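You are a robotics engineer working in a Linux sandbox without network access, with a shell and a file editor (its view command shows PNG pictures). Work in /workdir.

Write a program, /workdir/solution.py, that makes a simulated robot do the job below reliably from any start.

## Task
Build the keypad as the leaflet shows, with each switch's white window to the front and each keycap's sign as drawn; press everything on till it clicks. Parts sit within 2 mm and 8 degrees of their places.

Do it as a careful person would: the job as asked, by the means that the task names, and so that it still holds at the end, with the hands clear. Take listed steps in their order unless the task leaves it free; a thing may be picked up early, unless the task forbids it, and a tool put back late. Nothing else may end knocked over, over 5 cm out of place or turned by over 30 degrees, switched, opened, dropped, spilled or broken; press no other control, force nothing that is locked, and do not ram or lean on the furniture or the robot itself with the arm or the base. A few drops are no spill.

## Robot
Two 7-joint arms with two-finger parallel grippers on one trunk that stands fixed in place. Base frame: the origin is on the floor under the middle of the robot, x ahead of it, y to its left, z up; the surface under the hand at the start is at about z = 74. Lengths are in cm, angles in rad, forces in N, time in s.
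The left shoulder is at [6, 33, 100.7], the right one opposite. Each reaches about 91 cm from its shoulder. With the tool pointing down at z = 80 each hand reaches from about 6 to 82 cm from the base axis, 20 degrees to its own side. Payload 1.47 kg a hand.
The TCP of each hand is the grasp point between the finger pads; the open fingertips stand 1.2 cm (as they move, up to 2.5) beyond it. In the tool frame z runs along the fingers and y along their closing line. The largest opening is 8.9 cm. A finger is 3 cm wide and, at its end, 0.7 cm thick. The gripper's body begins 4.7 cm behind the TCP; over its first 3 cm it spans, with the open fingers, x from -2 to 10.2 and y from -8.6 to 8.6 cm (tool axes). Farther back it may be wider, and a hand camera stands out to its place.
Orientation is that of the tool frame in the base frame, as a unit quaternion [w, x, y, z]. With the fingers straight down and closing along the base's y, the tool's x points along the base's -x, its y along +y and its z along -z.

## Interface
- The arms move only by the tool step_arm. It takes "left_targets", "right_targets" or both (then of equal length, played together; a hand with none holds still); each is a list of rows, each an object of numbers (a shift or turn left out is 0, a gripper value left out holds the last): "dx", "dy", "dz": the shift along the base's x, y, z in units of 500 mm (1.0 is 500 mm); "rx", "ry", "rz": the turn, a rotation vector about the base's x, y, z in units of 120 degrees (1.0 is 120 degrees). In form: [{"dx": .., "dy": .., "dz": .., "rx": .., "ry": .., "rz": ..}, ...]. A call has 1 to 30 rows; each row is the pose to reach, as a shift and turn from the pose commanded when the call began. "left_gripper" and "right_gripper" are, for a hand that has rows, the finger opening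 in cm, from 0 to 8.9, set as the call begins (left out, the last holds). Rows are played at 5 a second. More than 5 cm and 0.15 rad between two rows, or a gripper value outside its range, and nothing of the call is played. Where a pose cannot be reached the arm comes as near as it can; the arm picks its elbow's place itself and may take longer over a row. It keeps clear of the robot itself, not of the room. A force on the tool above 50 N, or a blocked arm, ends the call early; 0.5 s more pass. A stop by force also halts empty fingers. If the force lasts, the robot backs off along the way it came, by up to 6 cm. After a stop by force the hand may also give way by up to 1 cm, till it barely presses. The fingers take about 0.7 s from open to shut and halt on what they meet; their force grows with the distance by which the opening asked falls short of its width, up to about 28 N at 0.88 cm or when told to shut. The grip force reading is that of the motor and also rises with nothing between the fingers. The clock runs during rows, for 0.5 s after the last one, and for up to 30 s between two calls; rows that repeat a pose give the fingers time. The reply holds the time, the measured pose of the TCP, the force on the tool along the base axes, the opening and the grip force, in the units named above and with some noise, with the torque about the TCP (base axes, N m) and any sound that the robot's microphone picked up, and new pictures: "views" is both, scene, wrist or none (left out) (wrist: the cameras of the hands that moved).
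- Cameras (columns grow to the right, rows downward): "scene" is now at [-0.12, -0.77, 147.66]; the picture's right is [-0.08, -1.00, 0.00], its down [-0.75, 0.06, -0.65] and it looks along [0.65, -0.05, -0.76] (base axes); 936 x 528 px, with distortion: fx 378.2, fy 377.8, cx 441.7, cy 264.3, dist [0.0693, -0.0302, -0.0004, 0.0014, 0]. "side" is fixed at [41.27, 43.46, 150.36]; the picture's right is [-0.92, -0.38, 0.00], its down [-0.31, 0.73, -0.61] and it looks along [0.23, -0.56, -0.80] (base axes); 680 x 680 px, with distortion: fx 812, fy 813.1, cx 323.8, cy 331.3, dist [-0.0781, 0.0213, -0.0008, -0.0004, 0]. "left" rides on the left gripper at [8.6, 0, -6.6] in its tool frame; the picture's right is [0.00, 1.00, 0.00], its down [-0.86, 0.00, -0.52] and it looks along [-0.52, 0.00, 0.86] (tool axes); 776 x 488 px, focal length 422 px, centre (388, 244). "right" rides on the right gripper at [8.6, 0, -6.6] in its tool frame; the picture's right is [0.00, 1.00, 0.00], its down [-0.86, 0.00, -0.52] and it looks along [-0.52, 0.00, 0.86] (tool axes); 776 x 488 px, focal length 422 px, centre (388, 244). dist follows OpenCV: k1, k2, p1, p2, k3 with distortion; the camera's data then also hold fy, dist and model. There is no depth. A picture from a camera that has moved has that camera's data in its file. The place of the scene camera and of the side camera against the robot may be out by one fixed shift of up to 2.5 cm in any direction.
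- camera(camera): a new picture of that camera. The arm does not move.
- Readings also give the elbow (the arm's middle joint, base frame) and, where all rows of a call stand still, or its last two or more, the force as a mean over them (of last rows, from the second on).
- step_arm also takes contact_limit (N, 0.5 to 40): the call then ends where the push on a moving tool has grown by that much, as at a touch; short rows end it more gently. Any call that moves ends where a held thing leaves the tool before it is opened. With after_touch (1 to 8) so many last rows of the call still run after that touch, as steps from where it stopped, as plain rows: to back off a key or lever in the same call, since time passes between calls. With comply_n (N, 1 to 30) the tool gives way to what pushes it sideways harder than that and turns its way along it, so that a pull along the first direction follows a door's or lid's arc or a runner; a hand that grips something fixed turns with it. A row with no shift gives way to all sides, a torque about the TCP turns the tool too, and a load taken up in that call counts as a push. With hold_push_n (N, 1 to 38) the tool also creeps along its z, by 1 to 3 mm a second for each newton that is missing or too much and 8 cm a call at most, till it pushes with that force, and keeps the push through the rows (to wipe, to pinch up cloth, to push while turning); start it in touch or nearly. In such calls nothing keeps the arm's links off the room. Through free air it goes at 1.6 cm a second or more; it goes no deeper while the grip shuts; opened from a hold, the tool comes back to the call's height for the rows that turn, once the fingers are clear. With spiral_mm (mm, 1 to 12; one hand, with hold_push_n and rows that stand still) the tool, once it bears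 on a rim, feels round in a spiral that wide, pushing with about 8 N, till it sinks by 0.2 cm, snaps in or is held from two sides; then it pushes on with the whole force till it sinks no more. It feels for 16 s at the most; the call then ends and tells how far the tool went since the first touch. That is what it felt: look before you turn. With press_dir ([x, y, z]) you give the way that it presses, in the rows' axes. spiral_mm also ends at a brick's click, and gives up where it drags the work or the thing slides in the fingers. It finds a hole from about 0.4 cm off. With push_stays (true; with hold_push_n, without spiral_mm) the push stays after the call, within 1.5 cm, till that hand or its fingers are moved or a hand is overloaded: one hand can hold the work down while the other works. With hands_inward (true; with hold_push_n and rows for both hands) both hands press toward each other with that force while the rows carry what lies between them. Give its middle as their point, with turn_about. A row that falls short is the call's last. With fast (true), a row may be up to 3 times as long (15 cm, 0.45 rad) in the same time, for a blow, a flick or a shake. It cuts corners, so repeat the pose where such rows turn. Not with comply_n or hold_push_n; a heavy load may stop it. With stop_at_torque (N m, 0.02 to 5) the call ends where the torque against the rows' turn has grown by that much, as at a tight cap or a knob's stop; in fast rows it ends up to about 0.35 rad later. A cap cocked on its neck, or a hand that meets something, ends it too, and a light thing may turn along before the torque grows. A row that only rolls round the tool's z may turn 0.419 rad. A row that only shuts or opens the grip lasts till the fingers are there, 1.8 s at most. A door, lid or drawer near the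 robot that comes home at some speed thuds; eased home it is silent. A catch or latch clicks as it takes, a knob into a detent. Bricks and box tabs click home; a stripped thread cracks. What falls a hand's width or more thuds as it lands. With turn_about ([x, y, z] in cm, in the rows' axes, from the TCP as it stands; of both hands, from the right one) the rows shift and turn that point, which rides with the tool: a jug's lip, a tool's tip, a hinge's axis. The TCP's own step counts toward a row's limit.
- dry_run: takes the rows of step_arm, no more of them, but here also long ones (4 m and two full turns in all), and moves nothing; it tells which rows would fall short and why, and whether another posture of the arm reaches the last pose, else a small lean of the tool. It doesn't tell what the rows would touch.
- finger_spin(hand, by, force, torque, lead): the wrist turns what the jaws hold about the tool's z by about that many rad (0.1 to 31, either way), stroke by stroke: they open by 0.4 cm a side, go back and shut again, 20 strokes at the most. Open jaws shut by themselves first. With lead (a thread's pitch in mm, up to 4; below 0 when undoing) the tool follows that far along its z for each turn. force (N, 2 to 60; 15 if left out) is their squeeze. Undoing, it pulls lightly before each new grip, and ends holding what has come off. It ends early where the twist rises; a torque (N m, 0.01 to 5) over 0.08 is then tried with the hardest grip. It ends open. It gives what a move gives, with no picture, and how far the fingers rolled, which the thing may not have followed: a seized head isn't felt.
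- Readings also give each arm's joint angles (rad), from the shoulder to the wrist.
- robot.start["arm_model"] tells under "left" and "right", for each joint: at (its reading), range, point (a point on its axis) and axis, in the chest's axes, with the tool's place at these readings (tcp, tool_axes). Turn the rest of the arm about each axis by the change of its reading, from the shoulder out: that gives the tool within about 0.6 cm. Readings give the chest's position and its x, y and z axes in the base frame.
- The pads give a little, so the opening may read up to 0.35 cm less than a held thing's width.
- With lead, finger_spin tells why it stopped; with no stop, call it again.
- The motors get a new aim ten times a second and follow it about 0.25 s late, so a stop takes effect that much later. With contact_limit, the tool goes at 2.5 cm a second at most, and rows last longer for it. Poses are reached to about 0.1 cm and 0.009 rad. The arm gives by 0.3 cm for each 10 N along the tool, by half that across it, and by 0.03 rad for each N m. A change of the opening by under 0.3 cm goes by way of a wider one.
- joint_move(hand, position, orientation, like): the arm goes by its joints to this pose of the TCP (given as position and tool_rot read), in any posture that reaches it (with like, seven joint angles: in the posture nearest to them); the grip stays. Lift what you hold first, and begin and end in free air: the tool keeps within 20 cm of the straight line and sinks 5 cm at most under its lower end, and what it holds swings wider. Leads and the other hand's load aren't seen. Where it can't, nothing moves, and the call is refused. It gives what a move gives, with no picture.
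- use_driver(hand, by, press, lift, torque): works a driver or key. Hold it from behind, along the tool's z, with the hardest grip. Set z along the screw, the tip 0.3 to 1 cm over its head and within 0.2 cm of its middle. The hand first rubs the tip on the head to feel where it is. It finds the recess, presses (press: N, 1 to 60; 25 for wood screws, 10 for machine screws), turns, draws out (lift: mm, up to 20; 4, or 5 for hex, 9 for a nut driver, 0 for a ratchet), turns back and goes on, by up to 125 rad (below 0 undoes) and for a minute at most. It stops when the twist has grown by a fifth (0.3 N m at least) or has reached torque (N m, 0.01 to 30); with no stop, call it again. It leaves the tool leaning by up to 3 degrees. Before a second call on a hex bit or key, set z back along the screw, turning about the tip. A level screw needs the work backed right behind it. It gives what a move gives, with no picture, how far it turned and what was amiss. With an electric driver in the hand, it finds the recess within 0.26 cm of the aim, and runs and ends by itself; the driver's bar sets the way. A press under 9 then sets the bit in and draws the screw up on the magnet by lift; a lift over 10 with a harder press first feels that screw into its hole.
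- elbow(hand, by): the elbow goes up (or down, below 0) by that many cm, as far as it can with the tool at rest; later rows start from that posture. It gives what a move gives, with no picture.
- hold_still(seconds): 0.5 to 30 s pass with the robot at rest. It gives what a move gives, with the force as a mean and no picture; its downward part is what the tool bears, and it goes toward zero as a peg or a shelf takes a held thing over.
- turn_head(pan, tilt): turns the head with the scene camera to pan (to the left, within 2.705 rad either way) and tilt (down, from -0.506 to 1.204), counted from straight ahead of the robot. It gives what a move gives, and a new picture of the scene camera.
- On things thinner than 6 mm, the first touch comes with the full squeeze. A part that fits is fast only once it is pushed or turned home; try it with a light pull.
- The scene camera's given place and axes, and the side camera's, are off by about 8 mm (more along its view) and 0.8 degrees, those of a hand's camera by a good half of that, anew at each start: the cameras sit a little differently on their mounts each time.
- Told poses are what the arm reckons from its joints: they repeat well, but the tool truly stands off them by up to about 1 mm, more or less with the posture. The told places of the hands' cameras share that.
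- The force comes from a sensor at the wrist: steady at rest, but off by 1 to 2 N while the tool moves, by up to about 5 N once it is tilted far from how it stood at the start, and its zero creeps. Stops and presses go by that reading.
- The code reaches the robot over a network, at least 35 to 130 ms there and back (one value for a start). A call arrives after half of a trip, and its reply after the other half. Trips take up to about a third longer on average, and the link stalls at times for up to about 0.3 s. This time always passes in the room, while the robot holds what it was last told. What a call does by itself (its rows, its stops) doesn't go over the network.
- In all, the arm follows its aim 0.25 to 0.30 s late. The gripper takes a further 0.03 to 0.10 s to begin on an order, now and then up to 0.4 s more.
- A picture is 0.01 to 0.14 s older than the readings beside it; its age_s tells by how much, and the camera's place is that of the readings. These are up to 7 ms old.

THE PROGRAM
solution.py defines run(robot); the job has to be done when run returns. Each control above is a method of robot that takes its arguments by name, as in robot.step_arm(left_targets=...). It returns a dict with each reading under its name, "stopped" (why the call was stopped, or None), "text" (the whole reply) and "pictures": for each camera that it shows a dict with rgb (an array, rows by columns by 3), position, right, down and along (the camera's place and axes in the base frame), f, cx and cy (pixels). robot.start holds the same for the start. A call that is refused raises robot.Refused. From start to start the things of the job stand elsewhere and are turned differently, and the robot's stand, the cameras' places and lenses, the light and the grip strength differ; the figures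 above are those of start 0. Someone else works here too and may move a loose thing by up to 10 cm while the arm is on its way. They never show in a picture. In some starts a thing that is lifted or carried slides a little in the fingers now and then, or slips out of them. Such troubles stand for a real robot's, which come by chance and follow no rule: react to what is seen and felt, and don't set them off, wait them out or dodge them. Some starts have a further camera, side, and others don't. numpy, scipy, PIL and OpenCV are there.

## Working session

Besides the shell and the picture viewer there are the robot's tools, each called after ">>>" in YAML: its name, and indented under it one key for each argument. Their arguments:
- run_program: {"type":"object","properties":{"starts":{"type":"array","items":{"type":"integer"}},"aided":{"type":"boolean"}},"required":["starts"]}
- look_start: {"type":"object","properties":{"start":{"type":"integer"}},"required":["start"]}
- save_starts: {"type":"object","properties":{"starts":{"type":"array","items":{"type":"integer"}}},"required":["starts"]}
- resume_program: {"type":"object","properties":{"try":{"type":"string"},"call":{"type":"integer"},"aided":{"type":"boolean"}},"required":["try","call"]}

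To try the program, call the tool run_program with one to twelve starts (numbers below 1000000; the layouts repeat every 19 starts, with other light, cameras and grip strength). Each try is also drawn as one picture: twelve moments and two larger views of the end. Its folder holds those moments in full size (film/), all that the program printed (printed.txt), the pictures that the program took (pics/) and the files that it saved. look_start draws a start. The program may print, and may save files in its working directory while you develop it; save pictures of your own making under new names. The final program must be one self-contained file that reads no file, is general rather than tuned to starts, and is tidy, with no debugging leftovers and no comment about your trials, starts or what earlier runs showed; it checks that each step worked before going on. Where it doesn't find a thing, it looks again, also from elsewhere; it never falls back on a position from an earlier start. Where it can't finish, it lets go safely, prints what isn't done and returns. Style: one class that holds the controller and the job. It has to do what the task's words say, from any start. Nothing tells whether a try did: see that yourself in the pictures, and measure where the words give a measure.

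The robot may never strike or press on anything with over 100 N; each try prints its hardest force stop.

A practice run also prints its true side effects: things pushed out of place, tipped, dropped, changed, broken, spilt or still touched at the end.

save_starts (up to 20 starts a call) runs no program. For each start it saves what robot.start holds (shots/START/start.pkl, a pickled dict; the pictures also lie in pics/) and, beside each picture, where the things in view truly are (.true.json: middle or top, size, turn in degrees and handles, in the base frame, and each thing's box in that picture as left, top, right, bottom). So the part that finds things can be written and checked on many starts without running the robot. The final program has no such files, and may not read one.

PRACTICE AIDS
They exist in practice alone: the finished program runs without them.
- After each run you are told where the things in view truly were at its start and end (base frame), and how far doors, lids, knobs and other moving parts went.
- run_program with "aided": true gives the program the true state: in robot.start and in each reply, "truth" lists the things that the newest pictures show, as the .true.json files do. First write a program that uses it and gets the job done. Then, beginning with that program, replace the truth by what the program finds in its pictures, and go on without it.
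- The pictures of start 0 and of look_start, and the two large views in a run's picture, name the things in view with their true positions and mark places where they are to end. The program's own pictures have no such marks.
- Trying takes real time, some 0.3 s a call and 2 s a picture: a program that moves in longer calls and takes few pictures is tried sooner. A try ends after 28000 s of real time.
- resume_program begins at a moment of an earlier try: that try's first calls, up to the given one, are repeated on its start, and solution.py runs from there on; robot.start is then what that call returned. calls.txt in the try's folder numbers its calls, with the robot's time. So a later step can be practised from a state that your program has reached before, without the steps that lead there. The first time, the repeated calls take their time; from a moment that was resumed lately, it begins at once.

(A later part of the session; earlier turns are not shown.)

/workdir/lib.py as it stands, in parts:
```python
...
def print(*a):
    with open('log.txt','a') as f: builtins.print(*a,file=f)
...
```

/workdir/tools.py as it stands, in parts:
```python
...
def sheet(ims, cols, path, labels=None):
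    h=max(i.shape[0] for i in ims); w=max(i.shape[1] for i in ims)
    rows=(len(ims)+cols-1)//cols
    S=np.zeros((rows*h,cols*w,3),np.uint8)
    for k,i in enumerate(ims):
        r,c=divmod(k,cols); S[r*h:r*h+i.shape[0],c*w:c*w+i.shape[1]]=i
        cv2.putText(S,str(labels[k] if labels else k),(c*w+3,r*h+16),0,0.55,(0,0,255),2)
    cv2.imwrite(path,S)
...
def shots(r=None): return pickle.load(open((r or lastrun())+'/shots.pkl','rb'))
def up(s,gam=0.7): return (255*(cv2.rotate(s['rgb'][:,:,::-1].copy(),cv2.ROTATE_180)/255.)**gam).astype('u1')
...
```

View /workdir/v/a.png

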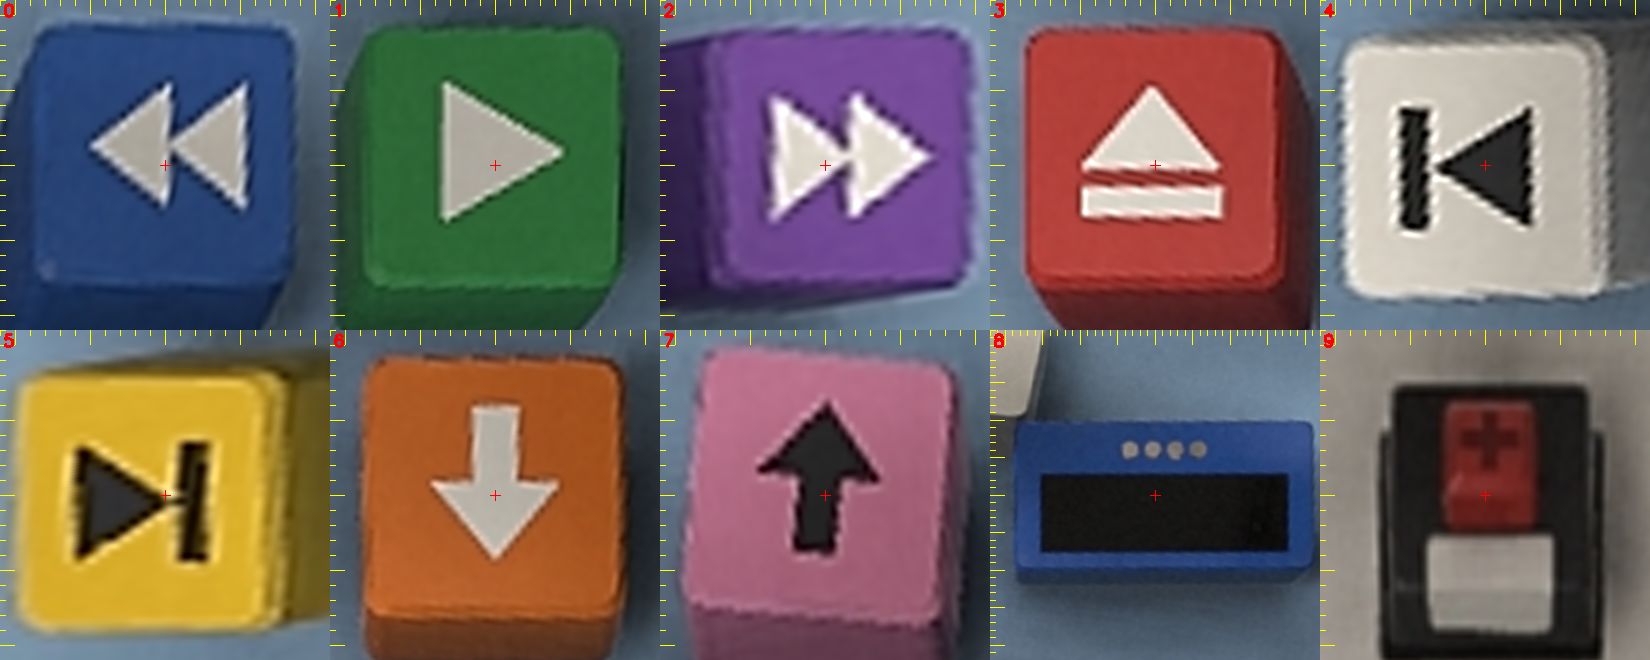

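```bash
cd /workdir && ls && cat tools.py lib.py kin.py dev.py
```

```text
__pycache__
ba0.pkl
ba0.py
ba1.pkl
ba1.py
dev.py
kin.py
lib.py
pics
runs
shots
solution.py
start0
tools.py
v
import cv2, numpy as np
def sheet(ims, cols, path, labels=None):
    h=max(i.shape[0] for i in ims); w=max(i.shape[1] for i in ims)
    rows=(len(ims)+cols-1)//cols
    S=np.zeros((rows*h,cols*w,3),np.uint8)
    for k,i in enumerate(ims):
        r,c=divmod(k,cols); S[r*h:r*h+i.shape[0],c*w:c*w+i.shape[1]]=i
        cv2.putText(S,str(labels[k] if labels else k),(c*w+3,r*h+16),0,0.55,(0,0,255),2)
    cv2.imwrite(path,S)
import pickle,glob
def lastrun(): return sorted(glob.glob('/workdir/runs/*_start*'))[-1]
def shots(r=None): return pickle.load(open((r or lastrun())+'/shots.pkl','rb'))
def up(s,gam=0.7): return (255*(cv2.rotate(s['rgb'][:,:,::-1].copy(),cv2.ROTATE_180)/255.)**gam).astype('u1')
def crop(im,cx,cy,r,k=3): 
    return cv2.resize(cv2.getRectSubPix(im,(2*r,2*r),(cx,cy)),None,fx=k,fy=k,interpolation=cv2.INTER_CUBIC)
def pj(s,P):
    d=np.array(P)-s['position']; w=d@s['along']; return 776-(d@s['right']/w*s['f']+s['cx']),488-(d@s['down']/w*s['f']+s['cy'])
import numpy as np, pickle, math
from scipy.spatial.transform import Rotation as Rot
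DOWN=np.array([[-1.,0,0],[0,1,0],[0,0,-1]])
def rz(a): return Rot.from_euler('z',a,degrees=True).as_matrix()
def ry(a): return Rot.from_euler('y',a,degrees=True).as_matrix()
def rx(a): return Rot.from_euler('x',a,degrees=True).as_matrix()
def q2R(q): return Rot.from_quat([q[1],q[2],q[3],q[0]]).as_matrix()
def R2q(R):
    q=Rot.from_matrix(R).as_quat(); return [float(q[3]),float(q[0]),float(q[1]),float(q[2])]
def att(yaw,pitch=0,roll=0): return rz(yaw)@ry(pitch)@rx(roll)@DOWN
def yawof(R,h='left'):
    y=math.degrees(math.atan2(-R[0,1],R[1,1])); return (y+45)%360-45 if h=='left' else (y+325)%360-325
import builtins
LOG=[]
def print(*a):
    with open('log.txt','a') as f: builtins.print(*a,file=f)
class B:
    def __init__(s,robot):
        s.r=robot; s.last=robot.start; s.n=0; s.shots=[]
    def pose(s,h): return np.array(s.last[h+'_position'],float), q2R(s.last[h+'_tool_rot'])
    def row(s,d,w):
        a=d/50; b=w/math.radians(120)
        return dict(dx=float(a[0]),dy=float(a[1]),dz=float(a[2]),rx=float(b[0]),ry=float(b[1]),rz=float(b[2]))
    def move(s,h,p,R=None,grip=None,step=4.0,astep=0.13,hold=1,**kw):
        if R is None: R=s.pose(h)[1]
        p=np.array(p,float)
        while True:
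            p0,R0=s.pose(h); y0,y1=yawof(R0,h),yawof(R,h)
            T0=rz(-y0)@R0; T1=rz(-y1)@R; w=Rot.from_matrix(T1@T0.T).as_rotvec()
            n=max(1,int(math.ceil(max(np.linalg.norm(p-p0)/step,math.hypot(np.linalg.norm(w),math.radians(y1-y0))/astep))))
            rows=[]
            for i in list(range(1,n+1))+[n]*hold:
                f=i/n; Ri=rz(y0+(y1-y0)*f)@Rot.from_rotvec(w*f).as_matrix()@T0
                rows.append(s.row((p-p0)*f,Rot.from_matrix(Ri@R0.T).as_rotvec()))
            m=30 if abs(y1-y0)<150 else 18
            a={h+'_targets':rows[:m]}
            if grip is not None: a[h+'_gripper']=grip
            s.last=s.r.step_arm(**a,**kw)
            if len(rows)<=m or s.last['stopped'] or 'out of reach' in s.last['text']: break
        s.notes()
        return s.last
    def notes(s):
        keys=('t:','left_','right_','chest','head pan','left joints','right joints')
        for l in s.last['text'].split('\n'):
            if not l.startswith(keys): print('   NOTE',l.replace('; the commanded pose now lies on the row\'s line, as far along as the tool got',''))
    def fine(s,h,p,R,n=2):
        for i in range(n):
            if np.linalg.norm(s.pose(h)[0]-p)<0.02: break
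            s.move(h,p,R)
    def rel(s,h,d,n=1,hold=0,grip=None,**kw):
        rows=[s.row(np.array(d,float)*min(i,n)/n,np.zeros(3)) for i in range(1,n+hold+1)]
        a={h+'_targets':rows}
        if grip is not None: a[h+'_gripper']=grip
        s.last=s.r.step_arm(**a,**kw); s.notes(); return s.last
    def st(s,h,tag=''):
        L=s.last; print(tag,'t',L['t'],'p',L[h+'_position'],'F',L[h+'_force'],'M',L[h+'_moment'],'w',L[h+'_gripper_width'],'g',L[h+'_grasp_force'],'stop' if L['stopped'] else '')
    def shot(s,cam,tag=''):
        r=s.r.camera(camera=cam)
        p=r['pictures'][cam]
        d=dict(p); d['cam']=cam; d['tag']=tag; d['read']={k:v for k,v in s.last.items() if k not in('pictures','text')}
        s.shots.append(d); return d
    def save(s): pickle.dump(s.shots,open('shots.pkl','wb'))
import numpy as np, pickle
from scipy.spatial.transform import Rotation as Rot
from scipy.optimize import least_squares
from lib import *
S=pickle.load(open('/workdir/shots/0/start.pkl','rb'))
def fk(h,q,frames=False):
    m=S['arm_model'][h]; R=np.eye(3); t=np.zeros(3); pts=[]
    for a,p,ax,qq in zip(m['at'],m['point'],m['axis'],q):
        p=np.array(p); ax=np.array(ax)/np.linalg.norm(ax)
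        pts.append(R@p+t+[0,0,100.7])
        r=Rot.from_rotvec(ax*(qq-a)).as_matrix()
        t=t+R@(p-r@p); R=R@r
    P=R@np.array(m['tcp'])+t+[0,0,100.7]; RR=R@np.array(m['tool_axes']).T
    return (P,RR,pts) if frames else (P,RR)
if __name__=='__main__':
    for h in('left','right'):
        print(h,S['arm_model'][h]['range'])
        P,R,pts=fk(h,np.zeros(7),True); print(np.round(pts,2),P.round(2),R.round(2))
        for q4 in np.arange(0,1.5,0.1):
            q=np.zeros(7); q[3]=q4; P,R,pts=fk(h,q,True); print(round(q4,1),np.linalg.norm(pts[4]-pts[0]).round(2),end=' | ')
        print()
    print(fk('left',[-0.464, 1.356, 1.463, 1.417, -1.337, 1.497, -1.164]))
    print(fk('right',[0.744, 0.529, -0.251, 1.745, 0.159, 0.89, -2.717]))
from tools import *
from lib import *
from builtins import print
X=pickle.load(open('/workdir/ba0.pkl','rb'))[1]
def cal(s):
    k=0 if s['cam']=='left' else 1; d=X[6*k:6*k+6]
    C=np.stack([s['right'],s['down'],s['along']],1)@Rot.from_rotvec(d[3:]).as_matrix(); return s['position']+C@d[:3],C
def top(s,z,c,r,k,gam=0.7):
    o,C=cal(s)
    A,Bq=np.meshgrid(c[0]+r-np.arange(int(2*r*k))/k,c[1]+r-np.arange(int(2*r*k))/k,indexing='ij')
    q=(np.stack([A,Bq,np.full_like(A,z)],-1)-o)@C
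    im=cv2.remap(s['rgb'][:,:,::-1].copy(),(q[...,0]/q[...,2]*s['f']+s['cx']-.5).astype('f4'),(q[...,1]/q[...,2]*s['f']+s['cy']-.5).astype('f4'),cv2.INTER_CUBIC)
    im=(255*(im/255.)**gam).astype('u1')
    for i in range(int(2*r*2)+1):
        p=int(i*k/2); cv2.line(im,(p,0),(p,8 if i%2 else 16),(0,255,255)); cv2.line(im,(0,p),(8 if i%2 else 16,p),(0,255,255))
    cv2.drawMarker(im,(int(r*k),int(r*k)),(0,0,255),0,10)
    return im
```

```bash
cd /workdir && cat ba0.py && cat solution.py && ls runs runs/008_start19 && ls v | head -100
```

```text
import numpy as np, pickle, cv2
from scipy.optimize import least_squares
from lib import *
from tools import sheet
S=[s for s in pickle.load(open('runs/004_start17/shots.pkl','rb')) if s['tag']=='body']
C0=np.array([[0,-0.8564,-0.5163],[1,0,0],[0,-0.5163,0.8564]]); c0=np.array([8.6,0,-6.6])
for s in S:
    h=s['cam']; p=np.array(s['read'][h+'_position']); R=q2R(s['read'][h+'_tool_rot'])
    s['C']=np.stack([s['right'],s['down'],s['along']],1)
    print(h,(R.T@(s['position']-p)).round(2),(R.T@s['along']).round(4),(R.T@s['right']).round(4))
S=[s for i,s in enumerate(S) if i<6 or i>=12]
names='L W hy0 pitch hx0 hx1 hs rx0 rx1 ry0 ry1 rw sx0 sx1 sy0 sy1 scx scy'.split()
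g0=np.array([6.0,6.75,4.75,2.1,0.2,-3.8,0.72,2.9,5.25,-0.55,3.85,0.05,4.4,4.9,0.95,2.35,5.4,6.15])
def model(g):
    L,W,hy0,pitch,hx0,hx1,hs,rx0,rx1,ry0,ry1,rw,sx0,sx1,sy0,sy1,scx,scy=g
    P=[];N=[];K=[]
    def rect(x0,x1,y0,y1,pol,m,n,kind):
        for t in np.linspace(0,1,n):
            x=x0+m+(x1-x0-2*m)*t; y=y0+m+(y1-y0-2*m)*t
            for p,nn in(((x0,y),(-1,0)),((x1,y),(1,0)),((x,y0),(0,-1)),((x,y1),(0,1))):
                P.append(p+(0,)); N.append((nn[0]*pol,nn[1]*pol,0)); K.append(kind)
    rect(-L,L,-W,W,1,1.0,20,0)
    for x in(hx0,hx1):
        for k in range(4):
            y=hy0-k*pitch; rect(x-hs,x+hs,y-hs,y+hs,1,0.2,4,1)
    rect(rx0,rx1,ry0,ry1,1,0.3,10,2)
    rect(sx0,sx1,sy0,sy1,1,0.15,3,1)
    return np.array(P),np.array(N,float),np.array(K)
def cam(s,x):
    k=0 if s['cam']=='left' else 1
    d=x[6*k:6*k+6]; C=s['C']@Rot.from_rotvec(d[3:]).as_matrix(); return s['position']+s['C']@d[:3],C
def proj(s,x,P):
    o,C=cam(s,x); Rb=Rot.from_rotvec([0,0,x[15]]).as_matrix(); q=(P@Rb.T+x[12:15]-o)@C
    return q[:,:2]/q[:,2:]*s['f']*(1+x[16])+[s['cx']-0.5,s['cy']-0.5]
x=np.r_[np.zeros(12),59.4,-3.1,76.7,0,0,g0]
for s in S: s['g']=cv2.GaussianBlur(np.log(s['rgb'].astype('f4').mean(2)+15),(0,0),0.7)
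def measure(s,x,r):
    P,N,K=model(x[17:]); u=proj(s,x,P); T=np.cross(N,[0,0,1]); t=proj(s,x,P+0.01*T)-u; t/=np.linalg.norm(t,axis=1)[:,None]
    n=np.c_[-t[:,1],t[:,0]]; n*=np.sign(((proj(s,x,P+0.01*N)-u)*n).sum(1))[:,None]
    d=np.arange(-r,r+.01,0.25); pr=0
    for k in(-1.5,0,1.5):
        q=(u+k*t)[:,None]+n[:,None]*d[None,:,None]; pr=pr+cv2.remap(s['g'],q[...,0].astype('f4'),q[...,1].astype('f4'),cv2.INTER_CUBIC)/3
    gr=np.gradient(pr,axis=1)*4
    sc=np.where((K==2)[:,None],(pr-np.median(pr,axis=1)[:,None])*0.2,gr)
    j=sc.argmax(1); ok=(sc.max(1)>0.04)&(j>0)&(j<len(d)-1)&(u[:,0]>10)&(u[:,0]<766)&(u[:,1]>10)&(u[:,1]<478)
    o,C=cam(s,x); ok&=~((K==0)&(((o-x[12:15]-P)*N).sum(1)>-0.5))
    return u+n*d[j][:,None],n,ok
for it,r in enumerate([22,14,10,8,6,4,4,3,3]):
    M=[measure(s,x,r) for s in S]
    def res(z):
        P=model(z[17:])[0]
        out=[((proj(s,z,P)-m)*n).sum(1)[ok] for s,(m,n,ok) in zip(S,M)]
        return np.concatenate(out+[z[[0,1,2,6,7,8]]/0.5,z[[3,4,5,9,10,11]]/0.01,[z[16]/1e-4],(z[17:]-g0)*(300 if it<4 else 0.1)])
    o=least_squares(res,x,loss='cauchy',f_scale=max(0.6,r/5),x_scale='jac',max_nfev=15); x=o.x
    print(r,np.median(np.abs(o.fun)).round(2),len(o.fun))
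np.set_printoptions(suppress=True,precision=3,linewidth=200)
print(x[:6],x[6:12],x[12:17]); print(dict(zip(names,x[17:].round(3).tolist())))
P=model(x[17:])[0]
for s,(m,n,ok) in zip(S,M):
    e=((proj(s,x,P)-m)*n).sum(1)[ok]; w=np.abs(e)<2.5
    print(s['cam'],ok.sum(),np.linalg.lstsq(n[ok][w],e[w],rcond=None)[0],np.median(abs(e)).round(2))
pickle.dump((S,x),open('ba0.pkl','wb'))
import sys,os,time
sys.path.insert(0,'/workdir')
from lib import *
from lib import print
def both(b,T,step=4.5,hold=1,**kw):
    rows={}; P={}
    for h,(p,R) in T.items():
        p0,R0=b.pose(h); y0,y1=yawof(R0,h),yawof(R,h); T0=rz(-y0)@R0; T1=rz(-y1)@R; w=Rot.from_matrix(T1@T0.T).as_rotvec()
        P[h]=(p0,R0,y0,y1,T0,w,np.array(p,float))
    n=max(int(max(np.linalg.norm(p-p0)/step,math.hypot(np.linalg.norm(w),math.radians(y1-y0))/0.135))+1 for (p0,R0,y0,y1,T0,w,p) in P.values())
    for h,(p0,R0,y0,y1,T0,w,p) in P.items():
        rows[h+'_targets']=[b.row((p-p0)*f,Rot.from_matrix(rz(y0+(y1-y0)*f)@Rot.from_rotvec(w*f).as_matrix()@T0@R0.T).as_rotvec()) for f in np.minimum(np.arange(1,n+hold+1),n)/n][:30]
    b.last=b.r.step_arm(**rows,**kw); b.notes()
def run(robot):
    b=B(robot); H=('left','right')
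    def pics(tag):
        for h in H:
            r=robot.camera(camera=h); d=dict(r['pictures'][h]); d.update(cam=h,tag=tag,truth=r.get('truth'),read={k:v for k,v in b.last.items() if k not in('pictures','text')}); b.shots.append(d)
    R=att(0,15)
    for h,s in(('left',1),('right',-1)):
        b.last=robot.joint_move(hand=h,position=list(np.array([48,15*s,110])-R@np.array([8.6,0,-6.6])),orientation=R2q(R),like=[0.58,0.4,-0.3,1.36,0.19,1.64,-2.87]); b.notes()
        print(b.last['t'],b.last[h+'_joint angles'])
    pics('survey')
    tr={(t['name'],tuple(t['centre'])):t for s in b.shots for t in s['truth']}; tr.update({(t['name'],tuple(t['centre'])):t for t in robot.start['truth']})
    sw=sorted([t for t in tr.values() if t['name']=='key switch'],key=lambda t:(t['centre'][0],-t['centre'][1]))[:4]
    caps=sorted([t for t in tr.values() if 'keycap' in t['name']],key=lambda t:t['centre'][1])[:4]
    for k in range(4):
        yc=(caps[k]['yaw']+45)%90-45-(45 if 0 else 0); yc=yc if yc<12 else yc-90
        A={'left':(np.array(sw[k]['centre'])+[0,0,2.57],att(0)),'right':(np.array(caps[k]['centre'])+[0,0,2.25],att(yc))}
        at=lambda d:{h:(A[h][0]+d,A[h][1]) for h in H}
        if k==0:
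            both(b,at([-2,0,9])); pics('near')
        both(b,at([0,0,2.5]),left_gripper=2.4,right_gripper=2.8); pics('pre')
        both(b,at([0,0,0]),step=0.6,hold=0)
        both(b,at([0,0,0]),hold=3,left_gripper=0,right_gripper=0); pics('grip')
        both(b,at([0,0,4]),step=1.5,hold=0)
        both(b,at([-6,0,4]),step=2,hold=4)
        both(b,at([0,0,4]),step=2,hold=1); pics('held')
        print(k,caps[k]['name'],b.last['t'],[(b.last[h+'_gripper_width'],b.last[h+'_grasp_force']) for h in H])
        both(b,at([0,0,0.1]),step=0.6,hold=0,contact_limit=5)
        both(b,{h:b.pose(h) for h in H},hold=2,left_gripper=2.4,right_gripper=2.8)
        both(b,at([0,0,2.5]),hold=0)
    both(b,at([-2,0,9]),left_gripper=8.9,right_gripper=8.9); pics('near')
    b.save()
runs:
002_start17
003_start17
004_start17
005_start17
006_start17
007_start0
007_start10
007_start11
007_start12
007_start13
007_start3
008_start19
008_start20
008_start21
008_start22
008_start23
008_start24
008_start25
008_start26

runs/008_start19:
calls.txt
film
film.png
log.txt
pics
printed.txt
shots.pkl
solution.py
a.png
b.png
```

View /workdir/start0/pics/000_scene.png

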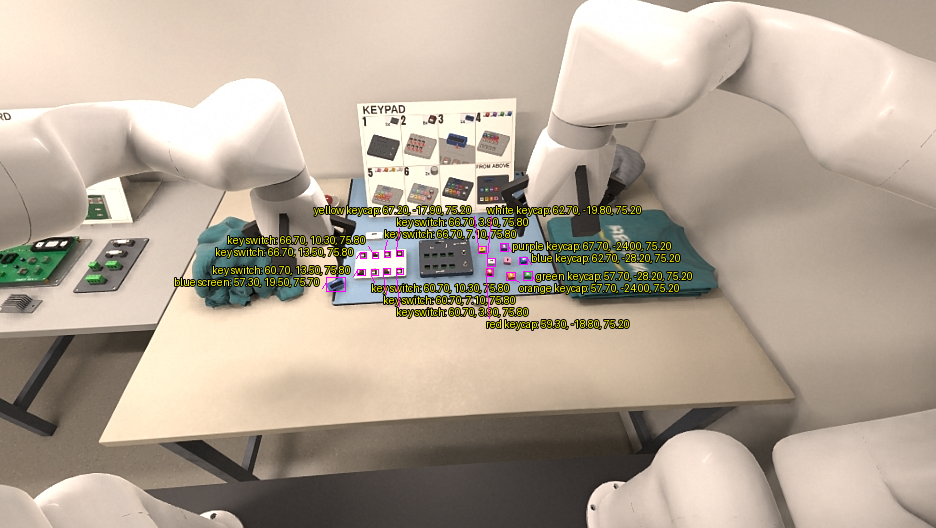

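```bash
cd /workdir && python3 -c "
from tools import *
S=shots('runs/008_start19')
for i,s in enumerate(S): print(i,s['cam'],s['tag'],end=' | ')
sheet([up(S[i],1) for i in (0,1,2,3)],2,'v/a.png')
sheet([up(S[i],1) for i in (4,5,8,9)],2,'v/b.png')
S=shots('runs/003_start17')
print()
for i,s in enumerate(S): print(i,s['cam'],s['tag'],end=' | ')
S=shots('runs/006_start17')
print()
for i,s in enumerate(S): print(i,s['cam'],s['tag'],end=' | ')
S=shots('runs/004_start17')
print()
for i,s in enumerate(S): print(i,s['cam'],s['tag'],end=' | ')
S=shots('runs/005_start17')
print()
for i,s in enumerate(S): print(i,s['cam'],s['tag'],end=' | ')
print(s.keys())
"; ls -la ba1.py; head -50 ba1.py | tail -5
```

```text
0 left survey | 1 right survey | 2 left near | 3 right near | 4 left pre | 5 right pre | 6 left grip | 7 right grip | 8 left held | 9 right held | 10 left pre | 11 right pre | 12 left grip | 13 right grip | 14 left held | 15 right held | 16 left pre | 17 right pre | 18 left grip | 19 right grip | 20 left held | 21 right held | 22 left pre | 23 right pre | 24 left grip | 25 right grip | 26 left held | 27 right held | 28 left near | 29 right near | 
0 right leaf | 1 right leaf | 2 right leaf | 3 right leaf | 4 right leaf | 5 right body | 6 right caps | 7 right body | 8 right caps | 9 left sw | 10 left scr | 11 left scr | 12 left scr | 
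0 left sw0_pre | 1 left sw1_pre | 2 left sw2_pre | 3 left sw3_pre | 4 left sw4_pre | 5 left sw5_pre | 6 left sw6_pre | 7 left sw7_pre | 8 left scr_pre | 9 left scr_hov | 10 left scr_after | 11 left mid | 12 right cap0_pre | 13 right cap0_hov | 14 right cap0_after | 15 right cap1_pre | 16 right cap1_hov | 17 right cap1_after | 18 right cap2_pre | 19 right cap2_hov | 20 right cap2_after | 21 right cap3_pre | 22 right cap3_hov | 23 right cap3_after | 24 right knob_pre | 25 right knob_hov | 26 right knob_after | 27 right knob_pre | 28 right knob_hov | 29 right knob_after | 30 right end | 
0 right body | 1 right body | 2 right body | 3 right body | 4 right body | 5 right body | 6 right body | 7 right body | 8 right body | 9 right body | 10 right body | 11 right body | 12 right closed | 13 right touch | 14 left body | 15 left body | 16 left body | 17 left body | 18 left body | 19 left body | 20 left body | 21 left body | 22 left body | 23 left body | 24 left body | 25 left body | 26 left closed | 27 right fing0 | 28 left own | 29 right fing0 | 30 left own | 31 right fing0 | 32 left own | 33 right fing0 | 34 left own | 35 right fing90 | 36 right fing90 | 37 right fing90 | 38 right fing90 | 39 right fing90 | 40 right fing90 | 41 right fing90 | 42 side side | 
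0 left sw | 1 left sw | 2 left sw | 3 left sw | 4 left sw | 5 left sw | 6 left sw | 7 left grip | 8 left held | 9 right pre | 10 right side | 11 right side | 12 right side | 13 left hover | 14 left in | 15 left after | dict_keys(['position', 'right', 'down', 'along', 'f', 'cx', 'cy', 'age_s', 'rgb', 'cam', 'tag', 'read'])
-rw-r--r-- 1 agent agent 3475 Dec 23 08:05 ba1.py
    o,C=cam(s,x); ok&=~((K==0)&(((o-x[12:15]-P)*N).sum(1)>-0.5))
    return u+n*d[j][:,None],n,ok
for it,r in enumerate([22,14,10,8,6,4,4,3,3]):
    M=[measure(s,x,r) for s in S]
    def res(z):
```

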